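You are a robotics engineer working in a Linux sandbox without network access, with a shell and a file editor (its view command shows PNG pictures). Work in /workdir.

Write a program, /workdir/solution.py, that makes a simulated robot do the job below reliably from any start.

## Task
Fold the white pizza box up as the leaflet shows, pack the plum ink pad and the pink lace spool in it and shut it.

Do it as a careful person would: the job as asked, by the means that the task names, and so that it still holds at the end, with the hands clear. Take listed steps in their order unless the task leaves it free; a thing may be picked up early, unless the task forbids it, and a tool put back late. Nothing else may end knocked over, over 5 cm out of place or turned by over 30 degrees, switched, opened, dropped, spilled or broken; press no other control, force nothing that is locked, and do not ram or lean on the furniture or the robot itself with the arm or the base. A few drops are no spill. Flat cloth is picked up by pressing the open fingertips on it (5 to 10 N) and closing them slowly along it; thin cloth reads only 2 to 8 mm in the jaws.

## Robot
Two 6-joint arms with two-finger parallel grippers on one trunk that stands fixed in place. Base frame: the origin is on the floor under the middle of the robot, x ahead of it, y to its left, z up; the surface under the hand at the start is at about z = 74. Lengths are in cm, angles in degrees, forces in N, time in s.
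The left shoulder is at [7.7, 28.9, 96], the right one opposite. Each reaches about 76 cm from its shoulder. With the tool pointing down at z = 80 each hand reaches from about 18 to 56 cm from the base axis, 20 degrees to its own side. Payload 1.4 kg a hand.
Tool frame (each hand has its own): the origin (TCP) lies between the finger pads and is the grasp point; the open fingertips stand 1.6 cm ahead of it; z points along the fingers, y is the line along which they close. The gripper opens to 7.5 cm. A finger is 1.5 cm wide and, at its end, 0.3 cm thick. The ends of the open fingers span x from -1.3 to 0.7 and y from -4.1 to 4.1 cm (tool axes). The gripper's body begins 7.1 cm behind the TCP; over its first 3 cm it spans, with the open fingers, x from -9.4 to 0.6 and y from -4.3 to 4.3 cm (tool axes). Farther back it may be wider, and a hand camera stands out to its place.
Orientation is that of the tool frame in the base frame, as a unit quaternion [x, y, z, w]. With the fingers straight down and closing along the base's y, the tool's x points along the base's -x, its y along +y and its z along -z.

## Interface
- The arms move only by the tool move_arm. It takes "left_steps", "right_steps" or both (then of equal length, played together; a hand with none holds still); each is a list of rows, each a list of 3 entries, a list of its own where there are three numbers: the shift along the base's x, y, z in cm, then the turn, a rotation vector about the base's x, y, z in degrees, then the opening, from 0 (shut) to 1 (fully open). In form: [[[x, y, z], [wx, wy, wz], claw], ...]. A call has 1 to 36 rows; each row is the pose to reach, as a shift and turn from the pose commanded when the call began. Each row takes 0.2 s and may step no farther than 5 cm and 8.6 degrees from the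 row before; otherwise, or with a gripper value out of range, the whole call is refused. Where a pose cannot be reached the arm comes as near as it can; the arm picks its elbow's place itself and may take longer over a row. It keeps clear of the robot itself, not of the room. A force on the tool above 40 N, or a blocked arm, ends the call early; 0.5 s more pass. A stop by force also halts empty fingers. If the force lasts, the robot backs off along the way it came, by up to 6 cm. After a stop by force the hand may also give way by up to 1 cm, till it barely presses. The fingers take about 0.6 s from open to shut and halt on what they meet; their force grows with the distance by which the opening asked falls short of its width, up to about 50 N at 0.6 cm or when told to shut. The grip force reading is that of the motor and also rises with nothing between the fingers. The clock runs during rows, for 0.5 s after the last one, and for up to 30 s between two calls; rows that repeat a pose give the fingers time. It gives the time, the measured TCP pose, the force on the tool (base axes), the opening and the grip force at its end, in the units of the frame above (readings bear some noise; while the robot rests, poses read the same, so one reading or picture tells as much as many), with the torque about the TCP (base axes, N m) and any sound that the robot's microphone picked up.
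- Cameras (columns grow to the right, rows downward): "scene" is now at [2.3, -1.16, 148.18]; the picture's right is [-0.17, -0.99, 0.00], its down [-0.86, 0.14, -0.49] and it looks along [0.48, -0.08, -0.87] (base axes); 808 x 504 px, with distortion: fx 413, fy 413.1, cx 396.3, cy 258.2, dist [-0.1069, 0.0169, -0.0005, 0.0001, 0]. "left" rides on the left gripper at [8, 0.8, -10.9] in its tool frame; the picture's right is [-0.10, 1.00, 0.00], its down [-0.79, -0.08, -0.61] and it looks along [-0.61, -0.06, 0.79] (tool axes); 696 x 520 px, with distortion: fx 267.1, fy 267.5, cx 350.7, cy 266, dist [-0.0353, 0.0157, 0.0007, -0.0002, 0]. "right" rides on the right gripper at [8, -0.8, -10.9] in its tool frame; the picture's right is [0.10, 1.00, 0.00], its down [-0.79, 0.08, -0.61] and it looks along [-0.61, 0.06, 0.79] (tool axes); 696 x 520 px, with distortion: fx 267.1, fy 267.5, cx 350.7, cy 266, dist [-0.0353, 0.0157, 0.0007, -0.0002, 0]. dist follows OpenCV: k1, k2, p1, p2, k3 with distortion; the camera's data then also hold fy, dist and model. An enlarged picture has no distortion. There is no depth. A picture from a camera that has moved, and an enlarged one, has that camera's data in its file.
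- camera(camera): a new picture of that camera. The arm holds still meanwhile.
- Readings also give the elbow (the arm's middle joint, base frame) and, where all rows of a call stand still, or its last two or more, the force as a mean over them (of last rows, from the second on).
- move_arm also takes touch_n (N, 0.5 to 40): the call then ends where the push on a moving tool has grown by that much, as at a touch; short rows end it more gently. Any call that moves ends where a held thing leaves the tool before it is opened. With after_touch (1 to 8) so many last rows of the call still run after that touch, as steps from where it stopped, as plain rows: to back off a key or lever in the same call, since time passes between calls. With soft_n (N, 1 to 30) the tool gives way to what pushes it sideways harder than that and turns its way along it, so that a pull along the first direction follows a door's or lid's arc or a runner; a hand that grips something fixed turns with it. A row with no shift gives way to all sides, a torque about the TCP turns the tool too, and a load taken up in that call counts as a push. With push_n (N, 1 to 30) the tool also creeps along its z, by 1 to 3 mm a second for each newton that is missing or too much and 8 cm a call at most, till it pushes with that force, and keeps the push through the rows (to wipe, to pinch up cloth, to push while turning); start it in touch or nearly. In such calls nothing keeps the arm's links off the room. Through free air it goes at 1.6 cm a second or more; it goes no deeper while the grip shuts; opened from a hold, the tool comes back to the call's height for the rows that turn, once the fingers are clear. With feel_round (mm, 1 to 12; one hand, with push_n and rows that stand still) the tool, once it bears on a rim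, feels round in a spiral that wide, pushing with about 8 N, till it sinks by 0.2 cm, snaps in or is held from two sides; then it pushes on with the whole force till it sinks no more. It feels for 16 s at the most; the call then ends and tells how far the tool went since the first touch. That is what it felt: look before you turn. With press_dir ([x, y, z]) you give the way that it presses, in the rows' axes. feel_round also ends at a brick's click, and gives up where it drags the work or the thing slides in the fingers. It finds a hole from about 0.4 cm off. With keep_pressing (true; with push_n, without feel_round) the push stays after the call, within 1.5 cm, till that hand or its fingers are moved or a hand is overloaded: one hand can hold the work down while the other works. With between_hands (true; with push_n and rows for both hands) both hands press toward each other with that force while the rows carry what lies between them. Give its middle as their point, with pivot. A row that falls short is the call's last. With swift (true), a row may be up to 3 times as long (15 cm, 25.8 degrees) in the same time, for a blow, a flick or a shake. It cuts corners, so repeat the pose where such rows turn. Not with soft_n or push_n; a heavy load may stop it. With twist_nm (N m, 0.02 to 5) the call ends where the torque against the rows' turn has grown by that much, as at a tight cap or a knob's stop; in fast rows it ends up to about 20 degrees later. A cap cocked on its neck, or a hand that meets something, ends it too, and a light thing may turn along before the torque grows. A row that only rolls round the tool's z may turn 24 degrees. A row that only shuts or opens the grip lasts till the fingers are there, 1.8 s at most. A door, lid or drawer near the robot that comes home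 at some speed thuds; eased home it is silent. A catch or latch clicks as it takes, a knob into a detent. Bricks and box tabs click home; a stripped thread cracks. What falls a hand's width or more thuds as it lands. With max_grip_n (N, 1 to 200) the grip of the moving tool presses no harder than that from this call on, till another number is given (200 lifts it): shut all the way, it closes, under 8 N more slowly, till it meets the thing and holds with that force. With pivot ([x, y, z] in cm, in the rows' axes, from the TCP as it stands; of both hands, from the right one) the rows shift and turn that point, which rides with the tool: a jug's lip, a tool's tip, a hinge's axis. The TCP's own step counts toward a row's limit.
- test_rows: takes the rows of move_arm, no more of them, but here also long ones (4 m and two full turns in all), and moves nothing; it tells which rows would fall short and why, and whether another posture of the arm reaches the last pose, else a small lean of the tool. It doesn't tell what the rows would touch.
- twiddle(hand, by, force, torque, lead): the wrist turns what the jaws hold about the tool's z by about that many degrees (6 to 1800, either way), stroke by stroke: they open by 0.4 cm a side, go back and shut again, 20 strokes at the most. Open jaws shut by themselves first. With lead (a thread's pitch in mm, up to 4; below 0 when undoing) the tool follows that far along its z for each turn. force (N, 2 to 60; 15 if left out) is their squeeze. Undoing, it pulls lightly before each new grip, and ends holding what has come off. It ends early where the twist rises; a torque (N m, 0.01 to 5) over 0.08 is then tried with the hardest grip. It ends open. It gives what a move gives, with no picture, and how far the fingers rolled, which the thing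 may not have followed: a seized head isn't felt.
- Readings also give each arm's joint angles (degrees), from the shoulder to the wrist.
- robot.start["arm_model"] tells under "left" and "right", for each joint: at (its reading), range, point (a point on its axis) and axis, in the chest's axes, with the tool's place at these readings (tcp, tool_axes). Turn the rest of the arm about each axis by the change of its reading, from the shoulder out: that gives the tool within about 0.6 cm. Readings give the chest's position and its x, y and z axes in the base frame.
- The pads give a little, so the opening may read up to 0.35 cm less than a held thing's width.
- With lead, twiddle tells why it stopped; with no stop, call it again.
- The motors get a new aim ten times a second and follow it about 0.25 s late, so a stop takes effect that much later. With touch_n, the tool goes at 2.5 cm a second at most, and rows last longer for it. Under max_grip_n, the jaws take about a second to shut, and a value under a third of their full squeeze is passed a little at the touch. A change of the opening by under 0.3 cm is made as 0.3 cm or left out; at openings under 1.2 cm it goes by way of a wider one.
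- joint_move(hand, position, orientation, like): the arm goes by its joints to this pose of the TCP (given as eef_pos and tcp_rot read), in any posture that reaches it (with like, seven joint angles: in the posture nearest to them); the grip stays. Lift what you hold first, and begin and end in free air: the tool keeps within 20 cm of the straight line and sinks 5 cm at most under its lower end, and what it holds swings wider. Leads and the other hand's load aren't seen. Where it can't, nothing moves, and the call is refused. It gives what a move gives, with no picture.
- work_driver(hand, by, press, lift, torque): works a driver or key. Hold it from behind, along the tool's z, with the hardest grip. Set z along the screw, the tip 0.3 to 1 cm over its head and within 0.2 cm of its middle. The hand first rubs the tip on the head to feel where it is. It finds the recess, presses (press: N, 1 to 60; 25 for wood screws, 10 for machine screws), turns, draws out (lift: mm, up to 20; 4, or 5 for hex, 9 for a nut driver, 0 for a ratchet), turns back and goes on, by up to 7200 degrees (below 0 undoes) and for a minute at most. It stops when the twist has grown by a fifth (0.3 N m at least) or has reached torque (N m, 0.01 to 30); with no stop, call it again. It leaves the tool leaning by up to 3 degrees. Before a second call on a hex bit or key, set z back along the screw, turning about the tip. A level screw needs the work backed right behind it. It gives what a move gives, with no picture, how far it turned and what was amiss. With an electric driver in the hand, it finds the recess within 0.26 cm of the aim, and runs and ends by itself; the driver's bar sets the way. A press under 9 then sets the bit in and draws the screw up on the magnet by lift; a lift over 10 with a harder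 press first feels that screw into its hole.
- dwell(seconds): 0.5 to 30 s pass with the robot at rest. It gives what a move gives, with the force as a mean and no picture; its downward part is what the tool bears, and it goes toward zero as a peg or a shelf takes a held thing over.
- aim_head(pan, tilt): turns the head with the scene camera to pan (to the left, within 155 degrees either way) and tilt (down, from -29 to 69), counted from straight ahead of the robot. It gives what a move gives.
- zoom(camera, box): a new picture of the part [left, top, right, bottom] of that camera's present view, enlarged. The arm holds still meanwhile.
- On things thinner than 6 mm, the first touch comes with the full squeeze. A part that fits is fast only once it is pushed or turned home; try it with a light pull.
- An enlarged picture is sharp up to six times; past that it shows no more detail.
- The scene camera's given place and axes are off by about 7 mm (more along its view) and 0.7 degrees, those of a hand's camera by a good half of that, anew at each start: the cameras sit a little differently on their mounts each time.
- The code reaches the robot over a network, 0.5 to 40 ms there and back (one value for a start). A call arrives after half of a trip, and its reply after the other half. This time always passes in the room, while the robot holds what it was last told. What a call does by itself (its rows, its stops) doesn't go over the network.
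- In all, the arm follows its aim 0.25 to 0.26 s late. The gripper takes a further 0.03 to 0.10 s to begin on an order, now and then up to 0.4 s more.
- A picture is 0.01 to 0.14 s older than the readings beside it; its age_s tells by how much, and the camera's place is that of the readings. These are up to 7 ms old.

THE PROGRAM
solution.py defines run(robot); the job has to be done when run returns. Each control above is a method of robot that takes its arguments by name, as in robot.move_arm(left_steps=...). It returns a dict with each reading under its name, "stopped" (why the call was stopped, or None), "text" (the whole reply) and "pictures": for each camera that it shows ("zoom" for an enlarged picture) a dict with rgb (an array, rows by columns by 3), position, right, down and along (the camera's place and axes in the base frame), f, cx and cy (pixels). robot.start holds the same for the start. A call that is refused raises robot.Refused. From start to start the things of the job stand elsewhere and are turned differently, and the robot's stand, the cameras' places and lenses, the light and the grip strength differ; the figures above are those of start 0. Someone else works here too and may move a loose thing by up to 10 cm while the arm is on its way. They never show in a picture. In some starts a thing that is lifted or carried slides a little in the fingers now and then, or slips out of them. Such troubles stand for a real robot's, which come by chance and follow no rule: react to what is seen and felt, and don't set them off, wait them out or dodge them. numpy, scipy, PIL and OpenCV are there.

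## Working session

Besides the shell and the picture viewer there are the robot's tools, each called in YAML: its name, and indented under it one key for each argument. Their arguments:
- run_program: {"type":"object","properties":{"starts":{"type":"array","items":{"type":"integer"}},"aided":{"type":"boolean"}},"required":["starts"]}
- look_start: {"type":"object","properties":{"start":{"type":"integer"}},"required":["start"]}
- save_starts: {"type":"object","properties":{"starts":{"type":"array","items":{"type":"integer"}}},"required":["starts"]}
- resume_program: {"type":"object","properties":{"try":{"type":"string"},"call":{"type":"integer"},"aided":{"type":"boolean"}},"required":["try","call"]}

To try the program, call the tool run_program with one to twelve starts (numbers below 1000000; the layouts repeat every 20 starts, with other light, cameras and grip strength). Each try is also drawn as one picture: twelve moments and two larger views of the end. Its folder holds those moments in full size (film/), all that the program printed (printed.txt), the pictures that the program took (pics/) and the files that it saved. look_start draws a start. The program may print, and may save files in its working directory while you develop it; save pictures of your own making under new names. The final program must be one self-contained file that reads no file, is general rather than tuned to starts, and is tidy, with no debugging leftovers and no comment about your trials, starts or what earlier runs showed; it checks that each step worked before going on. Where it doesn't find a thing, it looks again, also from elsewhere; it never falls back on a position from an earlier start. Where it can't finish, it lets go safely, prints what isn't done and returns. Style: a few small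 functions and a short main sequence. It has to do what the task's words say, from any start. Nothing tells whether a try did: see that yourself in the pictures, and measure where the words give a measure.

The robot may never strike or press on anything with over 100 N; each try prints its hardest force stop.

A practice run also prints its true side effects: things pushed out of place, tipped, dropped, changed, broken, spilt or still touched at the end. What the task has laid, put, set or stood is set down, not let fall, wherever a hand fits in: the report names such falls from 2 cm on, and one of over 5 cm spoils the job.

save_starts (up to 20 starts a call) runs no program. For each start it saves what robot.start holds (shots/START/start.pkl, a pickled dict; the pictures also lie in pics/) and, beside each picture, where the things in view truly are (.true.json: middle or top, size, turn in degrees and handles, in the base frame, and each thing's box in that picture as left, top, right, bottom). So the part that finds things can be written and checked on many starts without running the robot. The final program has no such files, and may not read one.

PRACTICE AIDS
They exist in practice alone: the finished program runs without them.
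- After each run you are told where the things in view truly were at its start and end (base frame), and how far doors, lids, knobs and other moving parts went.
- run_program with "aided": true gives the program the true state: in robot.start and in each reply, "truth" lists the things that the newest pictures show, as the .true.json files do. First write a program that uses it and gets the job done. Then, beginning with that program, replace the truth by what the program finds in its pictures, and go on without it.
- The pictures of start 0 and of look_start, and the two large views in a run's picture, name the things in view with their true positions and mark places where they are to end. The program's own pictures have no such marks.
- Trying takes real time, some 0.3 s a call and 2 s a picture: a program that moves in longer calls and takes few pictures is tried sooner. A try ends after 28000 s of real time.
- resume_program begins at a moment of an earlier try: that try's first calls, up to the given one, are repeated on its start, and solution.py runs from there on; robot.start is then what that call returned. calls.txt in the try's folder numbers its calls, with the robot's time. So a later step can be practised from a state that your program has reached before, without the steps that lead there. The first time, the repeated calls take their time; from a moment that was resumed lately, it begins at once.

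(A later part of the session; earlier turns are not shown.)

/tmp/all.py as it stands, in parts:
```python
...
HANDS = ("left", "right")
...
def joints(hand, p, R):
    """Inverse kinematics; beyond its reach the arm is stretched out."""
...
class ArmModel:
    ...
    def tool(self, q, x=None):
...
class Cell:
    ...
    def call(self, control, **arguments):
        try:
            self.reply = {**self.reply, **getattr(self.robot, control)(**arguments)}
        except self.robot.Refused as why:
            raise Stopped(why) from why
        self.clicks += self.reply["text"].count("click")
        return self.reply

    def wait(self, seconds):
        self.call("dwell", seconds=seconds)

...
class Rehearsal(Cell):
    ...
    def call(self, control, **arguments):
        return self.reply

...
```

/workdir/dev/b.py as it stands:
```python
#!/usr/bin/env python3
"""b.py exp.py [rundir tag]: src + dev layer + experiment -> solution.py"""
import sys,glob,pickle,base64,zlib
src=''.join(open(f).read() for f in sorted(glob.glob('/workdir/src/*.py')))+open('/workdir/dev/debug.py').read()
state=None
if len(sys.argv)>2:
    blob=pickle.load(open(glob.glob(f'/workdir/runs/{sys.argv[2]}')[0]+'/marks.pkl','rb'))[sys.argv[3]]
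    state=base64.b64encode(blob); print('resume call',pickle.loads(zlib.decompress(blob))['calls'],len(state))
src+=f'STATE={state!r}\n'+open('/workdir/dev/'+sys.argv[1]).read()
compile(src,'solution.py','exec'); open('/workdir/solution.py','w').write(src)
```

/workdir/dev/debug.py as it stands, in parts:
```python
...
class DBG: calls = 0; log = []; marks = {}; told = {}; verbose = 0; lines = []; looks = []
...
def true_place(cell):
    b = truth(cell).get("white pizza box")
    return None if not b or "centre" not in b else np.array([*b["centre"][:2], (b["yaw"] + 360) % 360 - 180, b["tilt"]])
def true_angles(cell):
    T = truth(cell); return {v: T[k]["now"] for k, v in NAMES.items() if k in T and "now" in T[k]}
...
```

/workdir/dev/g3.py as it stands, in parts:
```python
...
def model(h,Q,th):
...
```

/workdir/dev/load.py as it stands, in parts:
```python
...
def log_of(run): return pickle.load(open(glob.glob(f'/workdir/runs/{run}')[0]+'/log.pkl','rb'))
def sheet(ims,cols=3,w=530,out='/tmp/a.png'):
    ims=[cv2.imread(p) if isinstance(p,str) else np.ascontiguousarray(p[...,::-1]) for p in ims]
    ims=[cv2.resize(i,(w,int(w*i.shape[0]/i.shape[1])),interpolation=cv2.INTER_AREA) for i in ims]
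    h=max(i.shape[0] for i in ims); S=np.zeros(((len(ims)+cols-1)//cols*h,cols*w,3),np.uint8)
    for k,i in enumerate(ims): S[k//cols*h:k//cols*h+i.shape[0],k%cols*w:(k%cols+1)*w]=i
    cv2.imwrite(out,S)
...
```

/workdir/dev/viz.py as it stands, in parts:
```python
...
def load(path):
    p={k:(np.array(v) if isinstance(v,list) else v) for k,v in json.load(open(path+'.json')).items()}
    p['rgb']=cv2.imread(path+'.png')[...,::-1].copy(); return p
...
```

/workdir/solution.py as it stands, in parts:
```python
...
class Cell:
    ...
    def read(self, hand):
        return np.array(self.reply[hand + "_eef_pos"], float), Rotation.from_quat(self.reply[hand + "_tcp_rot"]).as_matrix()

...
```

View /tmp/a.png

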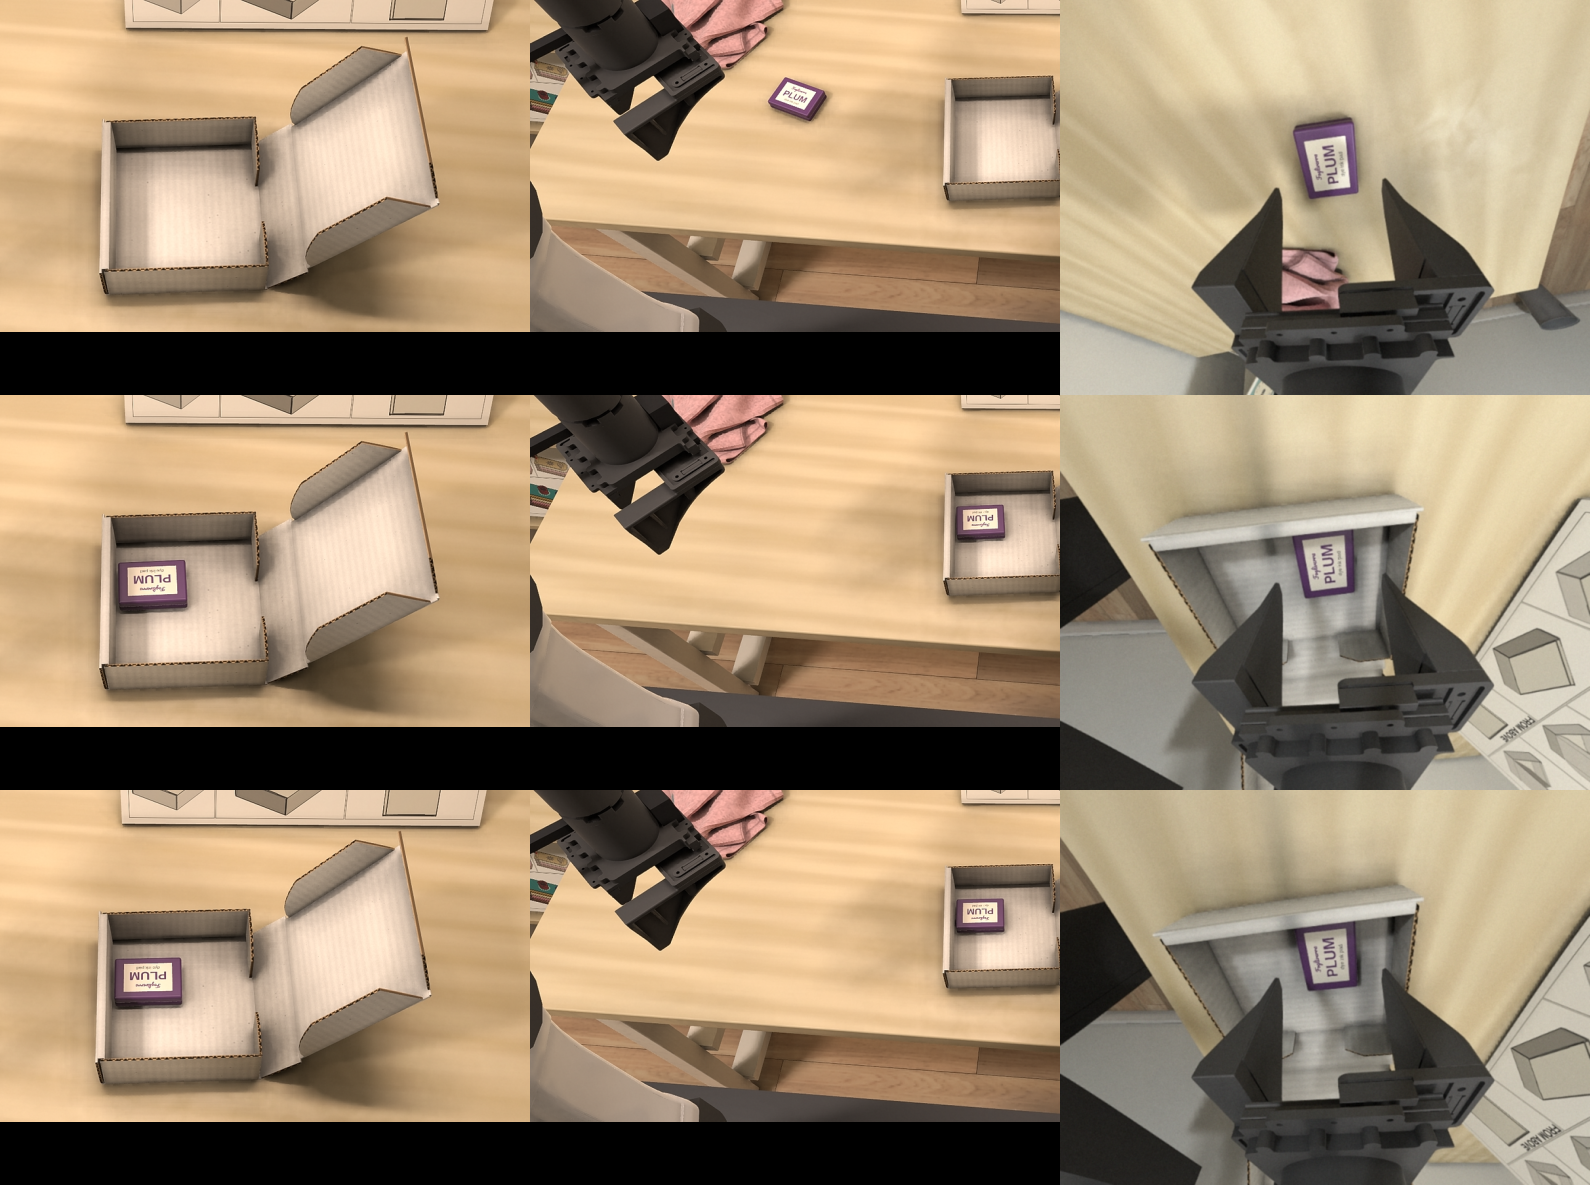

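```bash
cd /workdir && cat dev/x3.py dev/x2.py; cat > /tmp/v.py <<'E'
exec(open('/workdir/dev/load.py').read())
d='/workdir/runs/128_start4015/'
fs=sorted(glob.glob(d+'pics/*zoom.png'))
print([f[-12:] for f in fs[-24:]])
sheet(fs[-18:-12]+sorted(glob.glob(d+'film/*.png'))[-6:])
E
python3 /tmp/v.py; ls runs/128_start4015/film; cp solution.py bak/solution_126.py; python3 dev/b.py x3.py
```

```text
def experiment(cell):
    DBG.verbose=-1
    try: prepare(cell); do_job(cell); print("ALL DONE", DBG.calls)
    except Unfinished as why: withdraw(cell); print("UNFINISHED", why, DBG.calls)
def experiment(cell):
    DBG.verbose = 0
    do_job(cell)
['249_zoom.png', '265_zoom.png', '268_zoom.png', '283_zoom.png', '285_zoom.png', '300_zoom.png', '302_zoom.png', '317_zoom.png', '319_zoom.png', '336_zoom.png', '338_zoom.png', '350_zoom.png', '352_zoom.png', '364_zoom.png', '366_zoom.png', '377_zoom.png', '380_zoom.png', '391_zoom.png', '393_zoom.png', '405_zoom.png', '407_zoom.png', '419_zoom.png', '421_zoom.png', '432_zoom.png']
00_0s.png
01_30s.png
02_68s.png
03_91s.png
04_139s.png
05_199s.png
06_288s.png
07_405s.png
08_569s.png
09_667s.png
10_785s.png
11_916s.png
```

View /tmp/a.png

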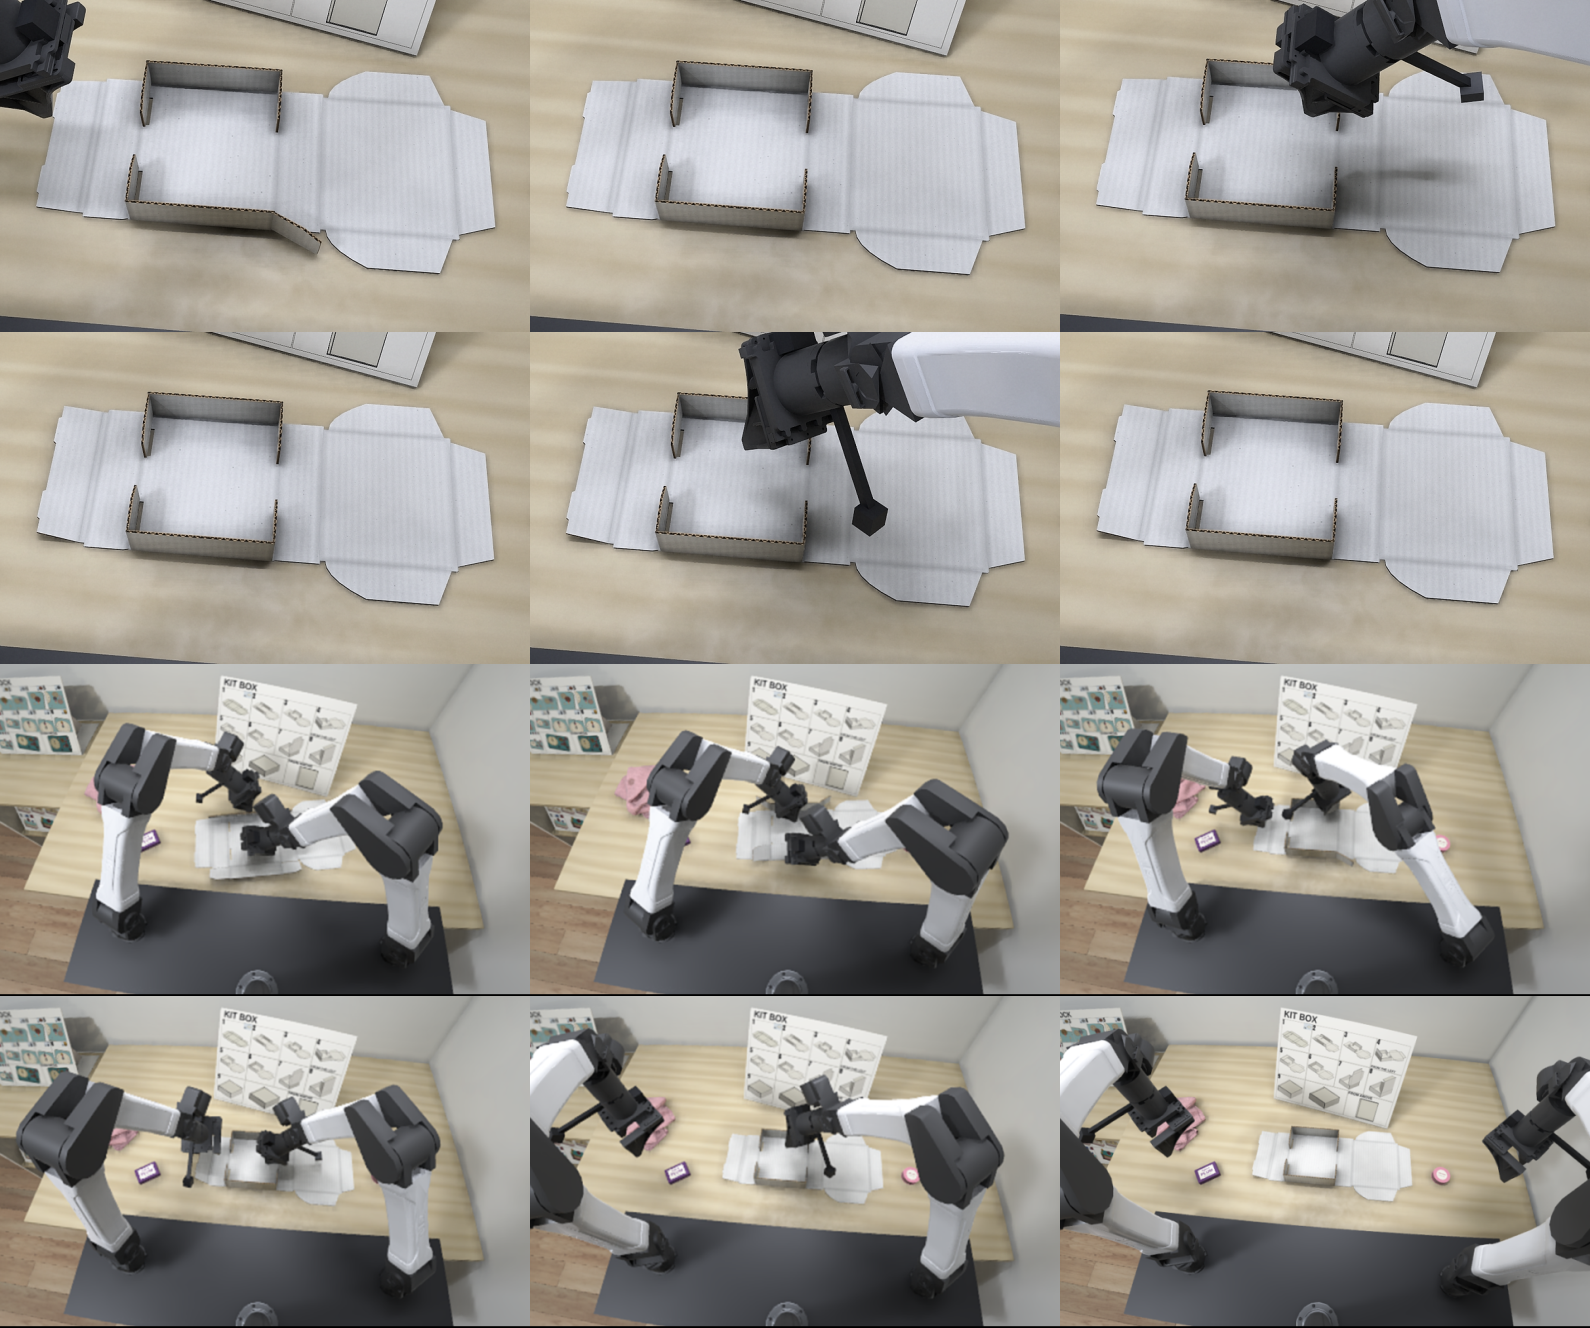

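run_program:
  starts: [4015,4005]
  aided: true

```text
start 4015: the program ran to its end; ended at 1133 s after 437 calls; force stops 0; side effects: none; picture: runs/129_start4015/film.png
truly, at the start (base frame, cm): white pizza box middle [26.8, 3.4, 74.1], turned -161.0 degrees; plum ink pad middle [32.6, 37.9, 74.8], turned -57.0 degrees; white pizza box inside top [26.9, 3.3, 74.3], turned -161.0 degrees; pink lace spool middle [37.7, -35.1, 74.9], turned -106.0 degrees; white pizza box back wall middle [30.2, -6.3, 74.1], turned to -0.0 degrees (shut 90.0, open 0.0); white pizza box right back ear middle [19.7, -9.9, 74.1], turned to 0.0 degrees (shut 90.0, open 0.0); white pizza box front wall middle [23.5, 13.2, 74.1], turned to -0.0 degrees (shut 90.0, open 0.0); white pizza box wall top middle [22.6, 15.8, 74.1], turned to -0.0 degrees (shut 90.0, open 0.0); white pizza box lid middle [33.3, -15.6, 74.1], turned to 0.0 degrees (shut 90.0, open 0.0); white pizza box right lid wing middle [23.9, -19.2, 74.1], turned to 0.0 degrees (shut 90.0, open 0.0); white pizza box inner wall middle [21.7, 18.3, 74.1], turned to 0.0 degrees (shut 90.0, open 0.0); white pizza box right side middle [16.4, -0.1, 74.1], turned to 0.0 degrees (shut 90.0, open 0.0); white pizza box left front ear middle [33.9, 16.9, 74.1], turned to -0.0 degrees (shut 90.0, open 0.0); white pizza box left side middle [37.3, 7.0, 74.1], turned to 0.0 degrees (shut 90.0, open 0.0); white pizza box left back ear middle [40.6, -2.7, 74.1], turned to 0.0 degrees (shut 90.0, open 0.0); white pizza box left lid wing middle [42.9, -12.7, 74.1], turned to 0.0 degrees (shut 90.0, open 0.0)
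truly, at the end (base frame, cm): white pizza box middle [42.6, 5.9, 74.1], turned -180.0 degrees; plum ink pad middle [45.4, 8.0, 75.1], turned -90.0 degrees; pink lace spool middle [40.0, 2.1, 75.2], turned -106.0 degrees; pink t-shirt middle [51.5, 55.7, 76.2], its own corners (two of the hem, then the upper outer ends) [[53.8, 50.6, 74.3], [50.9, 56.1, 74.2], [57.7, 58.9, 74.1], [40.0, 51.3, 74.1]], the middle of its top edge [48.0, 60.2, 74.2], 22% lying open; white pizza box wall top middle [42.6, 13.5, 79.0], turned to 89.0 degrees (shut 90.0, open 0.0); white pizza box front wall middle [42.6, 13.8, 76.6], turned to 89.4 degrees (shut 90.0, open 0.0); white pizza box inner wall middle [42.6, 13.1, 76.6], turned to 90.3 degrees (shut 90.0, open 0.0); white pizza box lid flap middle [42.6, 12.7, 76.3], turned to 84.5 degrees (shut 90.0, open 0.0); white pizza box right side middle [34.0, 5.9, 76.6], turned to 91.3 degrees (shut 90.0, open 0.0); white pizza box right lid wing middle [34.5, 5.4, 76.8], turned to 92.3 degrees (shut 90.0, open 0.0); white pizza box lid middle [42.6, 5.2, 78.6], turned to 95.0 degrees (shut 90.0, open 0.0)
truly, parts that move: white pizza box back wall turns from 90 (shut) to 0 (open) degrees: -0 at the start, -1.7 to 90.6 on the way, 87.6 at the end; white pizza box right back ear turns from 90 (shut) to 0 (open) degrees: 0 at the start, -63.8 to 152.4 on the way, 90.1 at the end; white pizza box front wall turns from 90 (shut) to 0 (open) degrees: -0 at the start, -0.3 to 91.4 on the way, 89.4 at the end; white pizza box wall top turns from 90 (shut) to 0 (open) degrees: -0 at the start, -0.1 to 97.3 on the way, 89 at the end; white pizza box lid turns from 90 (shut) to 0 (open) degrees: 0 at the start, -1.3 to 95 on the way, 95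 at the end; white pizza box right lid wing turns from 90 (shut) to 0 (open) degrees: 0 at the start, 0 to 154.8 on the way, 92.3 at the end; white pizza box inner wall turns from 90 (shut) to 0 (open) degrees: 0 at the start, 0 to 109.1 on the way, 90.3 at the end; white pizza box right side turns from 90 (shut) to 0 (open) degrees: 0 at the start, 0 to 156.2 on the way, 91.3 at the end
ALL DONE 437

start 4005: the program ran to its end; ended at 1085 s after 425 calls; force stops 0; side effects: none; picture: runs/129_start4005/film.png
truly, at the start (base frame, cm): white pizza box middle [45.8, 4.9, 74.1], turned -164.0 degrees; plum ink pad middle [49.7, 37.6, 74.8], turned -108.0 degrees; white pizza box inside top [45.8, 4.7, 74.3], turned -164.0 degrees; pink lace spool middle [46.2, -35.1, 74.9], turned -99.0 degrees; white pizza box right back ear middle [37.9, -8.0, 74.1], turned to 0.0 degrees (shut 90.0, open 0.0); white pizza box right lid wing middle [41.6, -17.5, 74.1], turned to 0.0 degrees (shut 90.0, open 0.0); white pizza box right side middle [35.1, 1.9, 74.1], turned to 0.0 degrees (shut 90.0, open 0.0); white pizza box back wall middle [48.6, -5.1, 74.1], turned to -0.0 degrees (shut 90.0, open 0.0); white pizza box lid middle [51.2, -14.5, 74.1], turned to 0.0 degrees (shut 90.0, open 0.0); white pizza box right front ear middle [32.3, 12.0, 74.1], turned to -0.0 degrees (shut 90.0, open 0.0); white pizza box lid flap middle [53.7, -23.5, 74.1], turned to 0.0 degrees (shut 90.0, open 0.0); pink t-shirt middle [66.5, 55.7, 76.2], its own corners (two of the hem, then the upper outer ends) [[68.8, 50.7, 74.3], [65.9, 56.1, 74.2], [72.7, 59.0, 74.1], [55.0, 51.3, 74.1]], the middle of its top edge [63.0, 60.3, 74.2], 22% lying open; white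 pizza box left lid wing middle [60.9, -12.1, 74.1], turned to 0.0 degrees (shut 90.0, open 0.0); white pizza box front wall middle [43.0, 14.8, 74.1], turned to -0.0 degrees (shut 90.0, open 0.0); white pizza box left back ear middle [59.2, -2.0, 74.1], turned to 0.0 degrees (shut 90.0, open 0.0); white pizza box inner wall middle [41.6, 20.1, 74.1], turned to 0.0 degrees (shut 90.0, open 0.0)
truly, at the end (base frame, cm): white pizza box middle [44.5, 5.8, 74.1], turned -174.0 degrees; plum ink pad middle [46.7, 8.3, 75.1], turned 96.0 degrees; white pizza box wall top middle [43.7, 13.4, 79.0], turned to 86.8 degrees (shut 90.0, open 0.0); white pizza box front wall middle [43.7, 13.7, 76.6], turned to 89.4 degrees (shut 90.0, open 0.0); white pizza box inner wall middle [43.8, 13.0, 76.6], turned to 92.4 degrees (shut 90.0, open 0.0); white pizza box lid flap middle [43.8, 12.5, 76.3], turned to 84.7 degrees (shut 90.0, open 0.0); white pizza box right side middle [36.0, 4.9, 76.6], turned to 91.2 degrees (shut 90.0, open 0.0); white pizza box right lid wing middle [36.5, 4.5, 76.8], turned to 92.6 degrees (shut 90.0, open 0.0); white pizza box lid middle [44.6, 5.1, 78.6], turned to 94.9 degrees (shut 90.0, open 0.0); pink t-shirt middle [66.5, 55.7, 76.2], its own corners (two of the hem, then the upper outer ends) [[68.8, 50.7, 74.3], [65.9, 56.1, 74.2], [72.7, 59.0, 74.1], [55.0, 51.3, 74.1]], the middle of its top edge [63.0, 60.3, 74.2], 22% lying open
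truly, parts that move: white pizza box right back ear turns from 90 (shut) to 0 (open) degrees: 0 at the start, -72.1 to 151.6 on the way, 89.5 at the end; white pizza box right lid wing turns from 90 (shut) to 0 (open) degrees: 0 at the start, 0 to 155.5 on the way, 92.6 at the end; white pizza box right side turns from 90 (shut) to 0 (open) degrees: 0 at the start, 0 to 158.8 on the way, 91.2 at the end; white pizza box back wall turns from 90 (shut) to 0 (open) degrees: -0 at the start, -1.3 to 90.6 on the way, 87.6 at the end; white pizza box lid turns from 90 (shut) to 0 (open) degrees: 0 at the start, -0.6 to 94.9 on the way, 94.9 at the end; white pizza box right front ear turns from 90 (shut) to 0 (open) degrees: -0 at the start, -72.1 to 152.6 on the way, 89.6 at the end; white pizza box lid flap turns from 90 (shut) to 0 (open) degrees: 0 at the start, -9.9 to 110.1 on the way, 84.7 at the end; white pizza box left lid wing turns from 90 (shut) to 0 (open) degrees: 0 at the start, 0 to 153.4 on the way, 91.4 at the end
ALL DONE 425
```

```bash
cd /workdir && sed -n 262,325p runs/128_start4015/calls.txt | tr '\n' ';'; echo; grep -n "lift the front\|raise the front\|touch" runs/129_start4015/trace.txt; awk '/== fold the near back ear/,/== raise the front wall/' runs/129_start4015/trace.txt | cut -c1-220
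```

```text
262 610.8 s move_arm;263 615.1 s move_arm;264 621.6 s dwell;265 626.8 s move_arm;266 630.2 s move_arm;267 631.5 s move_arm;268 632.7 s move_arm;269 635.2 s move_arm;270 635.3 s zoom;271 643.7 s move_arm;272 643.8 s zoom;273 646.6 s move_arm;274 648.7 s move_arm;275 652.1 s move_arm;276 653.4 s move_arm;277 654.4 s move_arm;278 655.3 s move_arm;279 656.9 s move_arm;280 658.8 s move_arm;281 663.4 s move_arm;282 667.0 s dwell;283 669.5 s move_arm;284 672.1 s move_arm;285 673.6 s move_arm;286 674.8 s move_arm;287 678.5 s move_arm;288 678.6 s zoom;289 685.2 s move_arm;290 685.2 s zoom;291 688.1 s move_arm;292 690.8 s move_arm;293 696.0 s move_arm;294 697.9 s move_arm;295 701.1 s move_arm;296 703.5 s move_arm;297 704.3 s joint_move;298 707.8 s move_arm;299 710.8 s move_arm;300 711.5 s joint_move;301 711.6 s zoom;302 718.5 s move_arm;303 718.5 s zoom;304 721.2 s move_arm;305 724.0 s move_arm;306 729.1 s move_arm;307 731.1 s move_arm;308 734.3 s move_arm;309 736.6 s move_arm;310 737.4 s joint_move;311 740.9 s move_arm;312 743.9 s move_arm;313 744.7 s joint_move;314 744.7 s zoom;315 751.6 s move_arm;316 751.6 s zoom;317 754.2 s move_arm;318 757.0 s move_arm;319 762.1 s move_arm;320 764.0 s move_arm;321 767.3 s move_arm;322 769.7 s move_arm;323 770.4 s joint_move;324 774.0 s move_arm;325 777.0 s move_arm;
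48:#73 touch<drag<carry<make_room L[6.51 5.24 2.03]|3 w0.0 [26.8 3.4 19. 0. ]
49:#74 touch<drag<carry<make_room L[6.47 5.23 1.99]|7 w0.0 [26.8 3.4 19. 0. ]
50:#75 touch<drag<carry<make_room L[6.4 5.23 1.95]|11 w0.0 [26.8 3.4 19. 0. ]
51:touch left -0.18
52:#76 touch<drag<carry<make_room R[3.57 -15.53 2.05]|5 w0.0 [26.8 3.4 19. 0. ]
53:#77 touch<drag<carry<make_room R[3.58 -15.54 1.97]|9 w0.0 [26.8 3.4 19. 0. ]
54:touch right -0.19
64:#87 touch<lift_edge<crease_sid L[11.54 -3.52 2.04]|2 w6.0 [36.2 4.7 10. 0. ]
65:#88 touch<lift_edge<crease_sid L[11.52 -3.53 1.74]|2 w6.0 [36.2 4.7 10. 0. ]
66:#89 touch<lift_edge<crease_sid L[11.56 -3.55 1.66]|7 w6.0 [36.2 4.7 10. 0. ]
67:#90 touch<lift_edge<crease_sid L[11.55 -3.53 1.63]|6 w6.0 [36.2 4.7 10. 0. ]
68:#91 touch<lift_edge<crease_sid L[11.47 -3.58 1.56]|10 w6.0 [36.2 4.7 10. 0. ]
69:touch left 0.17
84:#105 touch<drag<carry<make_room L[1.49 4.88 2.01]|2 w0.0 [36.3 4.7 10. 0. ]
85:#106 touch<drag<carry<make_room L[1.48 4.91 1.91]|6 w0.0 [36.3 4.7 10. 0. ]
86:#107 touch<drag<carry<make_room L[1.46 4.91 1.89]|9 w0.0 [36.3 4.7 10. 0. ]
87:#108 touch<drag<carry<make_room L[1.43 4.95 1.83]|13 w0.0 [36.3 4.7 10. 0. ]
88:touch left -0.12
89:#109 touch<drag<carry<make_room R[-1.04 -15.77 2.02]|1 w0.0 [36.3 4.7 10. 0. ]
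90:#110 touch<drag<carry<make_room R[-1.09 -15.76 1.87]|6 w0.0 [36.3 4.7 10. 0. ]
91:#111 touch<drag<carry<make_room R[-1.1 -15.78 1.82]|9 w0.0 [36.3 4.7 10. 0. ]
92:touch right 0.04
102:#121 touch<lift_edge<crease_sid R[-11.4 -4.55 1.89]|7 w6.0 [37.7 1.4 7. 0. ]
103:#122 touch<lift_edge<crease_sid R[-11.47 -4.49 1.81]|13 w6.0 [37.7 1.4 7. 0. ]
104:touch right 0.01
271:#280 touch<lift_edge<lift_front L[-0.1 15.98 1.96]|2 w6.0 [38.2 1.7 7. 0. ]
272:#281 touch<lift_edge<lift_front L[-0.16 16.04 1.84]|8 w6.0 [38.2 1.8 7. 0. ]
273:#282 touch<lift_edge<lift_front L[-0.15 16.06 1.79]|16 w6.0 [38.2 1.8 7. 0. ]
274:touch left 0.06
284:== lift the front #274-292 at [39. 2. 6.] front=0/0 inner=15/11 
285:MARK lift the front 292
299:== raise the front wall #292-306 at [39. 3. 6.] front=48/52 inner=26/12 
300:MARK raise the front wall 306
== fold the near back ear in #259-274 at [39. 3. 7.] nbe=91/90 
MARK fold the near back ear in 274
#275 hold_down<lift_front R[0.09 -5.06 10.71]|2 w2.1 [38.2 1.7 7. 0. ] F[ 0.4 2. -3.2]
#276 look [39. 2.5 6.8] [0.8 0.8 -0.2] fit 1.00
#277 hold_down<lift_front R[0.02 -4.96 1.89]|4 w0.0 [38.2 1.7 7. 0. ] F[ 0.4 1.5 -3. ]
#278 hold_down<lift_front R[-0.22 -4.93 1.65]|19 w0.0 [38.2 1.7 7. 0. ] F[ 0. 4.1 -17.2]
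#279 lift_edge<lift_front L[-0.18 15.96 2.99]|3 w6.0 [38.2 1.7 7. 0. ] F[ 1.5 -0.6 -5.3]
#280 touch<lift_edge<lift_front L[-0.1 15.98 1.96]|2 w6.0 [38.2 1.7 7. 0. ]
#281 touch<lift_edge<lift_front L[-0.16 16.04 1.84]|8 w6.0 [38.2 1.8 7. 0. ]
#282 touch<lift_edge<lift_front L[-0.15 16.06 1.79]|16 w6.0 [38.2 1.8 7. 0. ]
touch left 0.06
#283 lift_edge<lift_front L[-0.33 15.95 1.89]|10 w6.0 [38.2 1.8 7. 0. ] F[ 1.4 -1.5 -8.9]
#284 lift_edge<lift_front L[-0.41 14.5 2.06]|17 w6.1 [38.2 1.8 7. 0. ] F[ 2.6 -16.4 -10.8]
#285 lift_edge<lift_front L[-0.28 13.24 5.42]|16 w6.1 [38.3 1.6 6. 0. ] top=18 inner=25 F[ 0.7 -12.6 0.1]
#287 lift_edge<lift_front L[0.03 17.18 11.38]|3 w6.0 R[-0.08 -4.97 1.79]|11 w0.0 [38.3 1.6 6. 0. ] top=5 inner=11 F[-1.4 0.5 4.6]
#288 park<stop_holding<lift_fro [38.3 1.6 6. 0. ]
#289 let_go<stop_holding<lift_f R[0.06 -4.89 2.59]|2 w0.0 [38.3 1.6 6. 0. ]
#290 let_go<stop_holding<lift_f R[0.19 -4.83 10.56]|2 w0.0 [38.3 1.6 6. 0. ]
#291 park<let_go<stop_holding<l [38.3 1.6 6. 0. ]
#292 look [39. 2.5 6.4] [0.7 0.9 0.4] fit 1.00 inner=15/11
== lift the front #274-292 at [39. 2. 6.] front=0/0 inner=15/11 
MARK lift the front 292
#293 hold_down<raise_front R[-0.3 -1.85 10.35]|3 w0.0 [38.3 1.6 6. 0. ] F[-0.4 -0.4 1.1]
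#294 look [39. 2.5 6.4] [0.7 0.9 0.4] fit 0.99
#295 hold_down<raise_front R[-0.22 -1.63 1.81]|7 w0.0 [38.4 1.8 6. 0. ] F[ 0.2 0.5 -1.6]
#296 hold_down<raise_front R[-0.53 -1.69 1.46]|22 w0.0 [38.4 1.8 6. 0. ] F[ -0.7 2.8 -15.4]
#297 raise_front L[-0.65 20.08 5.03]|3 w6.0 [38.4 1.8 6. 0. ]
#298 raise_front L[-0.83 13.99 3.69]|3 w6.0 [38.4 1.8 6. 0. ] front=4 top=7 inner=12
#299 raise_front L[-1.12 6.81 8.24]|27 w6.0 [38.4 1.8 6. 0. ] ffe=114 nfe=114 front=91
#301 raise_front L[-0.78 19.87 14.21]|2 w6.0 [38.4 1.7 6. 0. ] ffe=90 nfe=90 front=52
#302 park<stop_holding<raise_fr [38.4 1.7 6. 0. ]
#303 let_go<stop_holding<raise_ R[-0.33 -1.73 2.57]|4 w0.0 [38.4 1.7 6. 0. ]
#304 let_go<stop_holding<raise_ R[-0.32 -1.8 10.42]|3 w0.0 [38.4 1.7 6. 0. ]
#305 park<let_go<stop_holding<r [38.4 1.7 6. 0. ]
#306 look [39.2 2.6 6.4] [0.8 0.9 0.4] fit 0.99 inner=26/12 front=48/52
== raise the front wall #292-306 at [39. 3. 6.] front=48/52 inner=26/12 
```

```bash
cd /workdir && cat src/a_geometry.py
```

```text
"""Folds a flat pizza box blank, packs an ink pad and a lace spool in it and shuts it.

Lengths are in cm, angles in degrees, forces in N. The box frame has its origin under the middle
of the box's floor, u away from the robot, v toward the front wall (the robot's left) and w up.
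"""
import copy
import math
import re
from collections import Counter, namedtuple
from contextlib import suppress
from functools import partial

import cv2
import numpy as np
from scipy.ndimage import map_coordinates
from scipy.optimize import least_squares, minimize
from scipy.spatial.distance import cdist
from scipy.spatial.transform import Rotation

TABLE = 74.0
CARD = 0.28
X, Y, UP = np.eye(3)


class Unfinished(Exception):
    """A step of the job cannot be done."""


# ---------------------------------------------------------------- geometry

def cs(angle):
    return math.cos(math.radians(angle)), math.sin(math.radians(angle))


def unit(vector):
    return np.asarray(vector, float) / np.linalg.norm(vector)


def turn(vector):
    """Rotation matrix of a rotation vector in degrees."""
    return cv2.Rodrigues(np.radians(np.asarray(vector, float)))[0]


def turn_of(R):
    skew = np.array([R[2, 1] - R[1, 2], R[0, 2] - R[2, 0], R[1, 0] - R[0, 1]]) / 2
    sine = math.hypot(*skew)
    return skew * math.degrees(math.atan2(sine, (np.trace(R) - 1) / 2)) / max(sine, 1e-12)


def box_at(x, y, yaw):
    """The box frame of a box that lies at this place on the table."""
    return np.array([x, y, TABLE]), turn(yaw * UP)


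def place_of(box):
    return np.array([box[0][0], box[0][1], math.degrees(math.atan2(box[1][1, 0], box[1][0, 0]))])


def cut_pattern():
    """The blank's panels: name -> (parent, point on the crease, crease axis, outline lying flat)."""
    def mirrored(half):
        return half + [(-u, v) for u, v in half[::-1]]

    panels = {
        "floor": (None, (0, 0), X, mirrored([(8.65, -7.9), (8.65, 7.9)])),
        "front": ("floor", (0, 7.9), X, mirrored([(8.75, 7.9), (8.75, 12.72)])),
        "top": ("front", (0, 12.72), X, mirrored([(8.38, 12.72), (8.35, 13.4)])),
        "inner": ("top", (0, 13.4), X, mirrored([(8.35, 13.4), (8.08, 17.95), (6.5, 17.95), (6.3, 18.25),
                                                 (3.2, 18.25), (3.0, 17.95)])),
        "back": ("floor", (0, -7.9), -X, mirrored([(8.65, -12.7), (8.65, -7.9)])),
        "lid": ("back", (0, -12.7), -X, mirrored([(8.22, -27.47), (8.22, -12.7)])),
        "flap": ("lid", (0, -27.5), -X, mirrored([(6.55, -31.38), (7.7, -27.5)])),
    }
    wall = [(8.65, -7.58), (13.45, -7.58), (13.45, 7.58), (8.65, 7.58)]
    front_ear = [(8.95, 7.58), (13.25, 7.58), (13.25, 11.6), (12.3, 13.53), (8.95, 13.53)]
    back_ear = [(8.95, -13.03), (12.27, -13.03), (13.25, -11.1), (13.25, -7.58), (8.95, -7.58)]
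    wing = [(8.22, -26.62), (12.15, -25.2), (12.15, -17.6), (11.0, -15.4), (9.8, -14.0), (8.9, -13.4), (8.22, -13.3)]
    for s, side in SIDE.items():
        for name, parent, point, axis, outline in (
                (side, "floor", (s * 8.65, 0), -s * Y, wall),
                (side + " front ear", side, (0, 7.58), X, front_ear),
                (side + " back ear", side, (0, -7.58), -X, back_ear),
                (side + " wing", "lid", (s * 8.2, 0), -s * Y, wing)):
            panels[name] = (parent, point, axis, [(s * u, v) for u, v in outline][::s])
    return panels


SIDE = {1: "far", -1: "near"}
PANELS = cut_pattern()


def folded(angles):
    """Rotation and shift that take each flat panel to its place in the box frame."""
    placed = {None: (np.eye(3), CARD / 2 * UP)}
    for name, (parent, point, axis, _) in PANELS.items():
        R, p = turn(axis * angles.get(name, 0.0)), np.array([*point, 0.0])
        placed[name] = (placed[parent][0] @ R, placed[parent][0] @ (p - R @ p) + placed[parent][1])
    del placed[None]
    return placed


def corners(box, angles):
    points = [np.array(PANELS[name][3]) @ R[:, :2].T + t for name, (R, t) in folded(angles).items()]
    return np.vstack(points) @ box[1].T + box[0]


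# ---------------------------------------------------------------- the arms

HANDS = ("left", "right")
SIGN = {"left": 1, "right": -1}
OTHER = {"left": "right", "right": "left"}
DOWN = np.diag([-1.0, 1.0, -1.0])
LIMITS = np.array([[-148, 173], [-88, 118], [22, 169], [-88, 88], [2, 178], [-118, 118]], float)
BENT = 42                                            # with the elbow straighter, its friction reads as a great force
WRIST_TO_TCP = np.array([4.4, 0.0, 16.63])
TIP = np.array([0.62, 0.0, 1.52])                    # a fingertip's corner on the camera's side
HEEL = np.array([-1.0, 0.0, 1.52])                   # its other corner
PALM = np.array([-9.4, 0.0, -6.0])                   # the edge of the plate that the fingers stand on
SERVO = np.array([330, 345, 360, 14, 12, 10])        # N m / rad; this give shows in the readings
FLEX = np.array([1600, 2100, 1100, 105, 115, 100])   # N m / rad; this give does not
OPEN = 7.5

# Spheres (frame, x, y, z, radius); the frames are the tool's, the wrist's and the forearm's.
ARM_SPHERES = np.array([
    [0, -8.9, 3.2, -8.8, 0.5], [0, -8.9, -3.2, -8.8, 0.5], [0, -1.1, 3.2, -7.5, 0.7], [0, -1.1, -3.2, -7.5, 0.7],
    [0, -4.5, 1.8, -14.1, 1.7], [0, -4.5, -1.8, -14.1, 1.7], [0, 8.0, 0.0, -11.6, 1.8], [1, 7.7, 1.6, -1.2, 1.9],
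    [1, 0.0, 0.3, 1.1, 3.7], [1, 6.6, -0.1, -0.1, 3.3], [2, 1.2, 1.9, 0.7, 3.1], [2, 1.0, -0.2, -0.8, 4.7],
    [2, -5.3, 0.6, 0.1, 4.3], [2, -15.3, -2.7, -1.2, 3.6]])
FINGER_SPHERES = np.array([
    [0, 0.0, 0.6, 1.1, 0.6], [0, -2.8, 1.0, -2.3, 0.8], [0, -0.2, 2.4, -4.6, 0.6], [0, -9.2, 2.1, -5.9, 0.6], [0, -5.5, 2.3, -4.3, 0.6]])
TRUNK_CORNER = np.array([16.2, 85.5])                # x and z of the trunk's front top edge

Links = namedtuple("Links", "p R frames points axes")


def links(hand, q):
    """Forward kinematics."""
    s = SIGN[hand]
    foot, base = np.array([6, 30 * s, 96.0]), turn(-s * q[0] * UP)
    fore, pitch = base @ turn((q[1] + q[2] - 90) * Y), base @ turn((q[1] + q[2] + q[3] - 180) * Y)
    shoulder = foot + 2 * base[:, 0]
    elbow = shoulder + base @ turn(q[1] * Y) @ [0, 0, 26.4]
    knuckle = elbow + fore @ [24.5, 0, 6.0]
    wrist = knuckle - 7.4 * pitch[:, 2]
    yawed = pitch @ turn(s * (q[4] - 90) * X)
    R = yawed @ turn(s * q[5] * UP) @ DOWN
    p = wrist + R @ WRIST_TO_TCP
    return Links(p, R, ((p, R), (wrist, pitch), (knuckle, fore)), (foot, shoulder, elbow, knuckle, wrist, wrist),
                 (-s * UP, base[:, 1], base[:, 1], base[:, 1], s * pitch[:, 0], s * yawed[:, 2]))


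def joints(hand, p, R):
    """Inverse kinematics; beyond its reach the arm is stretched out."""
    s = SIGN[hand]
    w = p - R @ WRIST_TO_TCP - [6, 30 * s, 96]
    heading = math.degrees(math.atan2(w[1], w[0]))
    M = turn(-heading * UP) @ R @ DOWN
    pitch = math.atan2(M[0, 2], M[2, 2])
    r, z = math.hypot(w[0], w[1]) - 2 + 7.4 * math.sin(pitch), w[2] + 7.4 * math.cos(pitch)
    upper, lower = 26.4, math.hypot(24.5, 6)
    d = min(max(math.hypot(r, z), 2.0), upper + lower - 1e-6)
    shoulder = math.atan2(r, z) - math.acos((upper**2 + d**2 - lower**2) / (2 * upper * d))
    elbow = math.pi - math.acos((upper**2 + lower**2 - d**2) / (2 * upper * lower)) + math.atan2(6, 24.5)
    return np.degrees([-s * math.radians(heading), shoulder, elbow, pitch + math.pi - shoulder - elbow,
                       math.pi / 2 - s * math.asin(np.clip(M[1, 2], -1, 1)), s * math.atan2(M[1, 0], M[1, 1])])


def within_limits(q):
    """How far each joint is from its nearer end."""
    return np.minimum(q - LIMITS[:, 0], LIMITS[:, 1] - q)


def torques(hand, q, tip, force):
    """Joint torques that press the tool's point tip on something with this force."""
    arm = links(hand, q)
    return np.cross(arm.axes, arm.p + arm.R @ tip - np.array(arm.points)) @ force / 100


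def spheres(hand, postures, opening):
    """Centres and radii of the spheres that make up the arm, in all these postures."""
    table = np.vstack([ARM_SPHERES, *((FINGER_SPHERES + [0, 0, opening / 2, 0, 0]) * [1, 1, side, 1, 1] for side in (1, -1))])
    arms = [links(hand, q) for q in postures]
    p, R = (np.array([[frame[part] for frame in arm.frames] for arm in arms])[:, table[:, 0].astype(int)] for part in (0, 1))
    return (p + (R @ table[:, 1:4, None])[..., 0]).reshape(-1, 3), np.tile(table[:, 4], len(postures))


def gap_between(a, b):
    return (cdist(a[0], b[0]) - a[1][:, None] - b[1]).min()


def attitude(azimuth, lean=0.0, tilt=0.0):
    """Tool pointing down with its camera toward azimuth, leaning that way and tilted sideways."""
    return turn(azimuth * UP) @ turn(tilt * X) @ turn(lean * Y) @ np.diag([1.0, -1.0, -1.0])


def facing(azimuth, lean, tilt, toward):
    """Attitude with the gripper's body tilted toward a direction, and the finger on that side."""
    finger = int(np.sign(attitude(azimuth)[:, 1] @ toward))
    return attitude(azimuth, lean, finger * tilt), finger


class ArmModel:
    """Where the tool and its camera truly are, for a pose as the motors read it.

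    The parameters are the foot's shift (3) and lean (2), the joints' offsets (6) and sag (4)
    and the camera's shift (3) and turn (3) on its mount.
    """
    MEAN = np.r_[np.zeros(4), -1.2, np.zeros(6), 0.25, 0.55, 0.9, -0.5, np.zeros(6)]
    SPREAD = np.r_[2, 2, 2, 0.7, 0.9, 2, 2, 2, 4, 3, 3, 0.15, 0.2, 0.2, 0.3, 0.35, 0.35, 0.35, 0.4, 0.4, 0.4]

    def __init__(self, hand):
        self.hand, self.x = hand, self.MEAN.copy()

    def tool(self, q, x=None):
        x = self.x if x is None else x
        wrist = -cs(q[1] + q[2] + q[3] - 180)[1]
        elbow = 0.7 * cs(q[1] + q[2] - 104)[0] + 0.3 * wrist
        sag = x[11:15] * [cs(q[1])[1] + elbow, elbow, wrist, cs(q[4] - 90)[1]]
        arm = links(self.hand, q + x[5:11] + np.r_[0, sag, 0])
        foot, lean = np.array([6, 30 * SIGN[self.hand], 92.0]), turn([x[3], x[4], 0])
        return foot + x[:3] + lean @ (arm.p - foot), lean @ arm.R

    def order(self, way):
        """The pose to command so that the tool truly gets to this way point and presses as asked."""
        p, R = way.p, way.R
        for _ in range(3):
            got_p, got_R = self.tool(joints(self.hand, p, R))
            p, R = p + way.p - got_p, way.R @ got_R.T @ R
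        q = joints(self.hand, p, R)
        give = np.degrees(torques(self.hand, q, way.tip, way.force) * (1 / SERVO + 1 / FLEX)) if way.force.any() else 0
        return links(self.hand, q + give)[:2]

    def mounted(self, cam, read, tool, x):
        p, R = read[1].T @ (cam.p - read[0]) + x[15:18], turn(x[18:]) @ read[1].T @ cam.R
        return cam.at(tool[0] + tool[1] @ p, tool[1] @ R)

    def camera(self, cam, read):
        return self.mounted(cam, read, self.tool(joints(self.hand, *read)), self.x)

    def learn(self, fingertips, views):
        """Fits the model to sights of the hand's own fingertips and of the flat blank."""
        def residuals(z):
            x = self.MEAN + z * self.SPREAD
            out = [z]
            for cam, read, points, pixels in fingertips:
                out.append((self.mounted(cam, read, (np.zeros(3), np.eye(3)), x).pixels(points) - pixels).ravel() / 0.5)
            for cam, read, q, seen, centre, weight in views:
                now = self.mounted(cam, read, self.tool(q, x), x)
                R = now.R @ seen.R.T
                out.append(weight @ np.r_[now.p - centre - R @ (seen.p - centre), turn_of(R)])
            return np.concatenate(out)

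        result = least_squares(residuals, (self.x - self.MEAN) / self.SPREAD, loss="soft_l1", f_scale=2.5, max_nfev=8)
        self.x = self.MEAN + result.x * self.SPREAD
        return result.fun[len(self.x):]
```

```bash
cd /workdir && cat > dev/x10.py <<'E'
def experiment(cell):
    DBG.verbose = 2
    for h in HANDS:
        p, R = cell.model[h].tool(joints(h, *cell.read(h)))
        print(h, "read", cell.read(h)[0], "box", cell.box[1].T @ (p - cell.box[0]), cell.reply[h + "_wrist_force"], joints(h, *cell.read(h)))
    print(cell.reply["text"][:600])
    cell.wait(0.5)
    cell.call("zoom", camera="scene", box=[150, 100, 650, 412])
    cell.call("camera", camera="left")
    print(true_place(cell), true_angles(cell))
E
python3 dev/b.py x10.py 129_start4015 "lift the front"; cat > /tmp/v.py <<'E'
exec(open('/workdir/dev/load.py').read())
log,looks=log_of('129_start4015')
for n,c,w,aim,r in log:
    if 296<=n<=299: print(n,c,w,r['left_eef_pos'],aim['left'][0],r['left_wrist_force'],r['left_joint angles'])
E
python3 /tmp/v.py
```

```text
resume call 292 88596
296 move_arm hold_down<raise_front [29.8, 40.47, 97.63] [29.7  40.42 97.61] [0.7, -0.6, -0.3] [-16.0, 3.8, 0.0, 101.7, 75.8, 90.0, -52.7]
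297 move_arm raise_front [35.67, 21.63, 79.45] [29.7  40.42 97.61] [-1.0, 0.4, 2.8] [-13.5, 36.5, 0.0, 132.0, 0.7, 27.5, 9.9]
298 move_arm raise_front [36.12, 15.61, 77.97] [35.62 21.56 79.53] [0.0, 1.9, 2.0] [-2.1, 40.3, 0.0, 137.5, -27.2, 30.6, 31.4]
299 move_arm raise_front [36.64, 8.34, 82.41] [36.12 15.57 78.04] [-5.3, 22.4, 13.9] [15.8, 24.4, 0.0, 131.7, -8.0, 52.0, 41.2]
```

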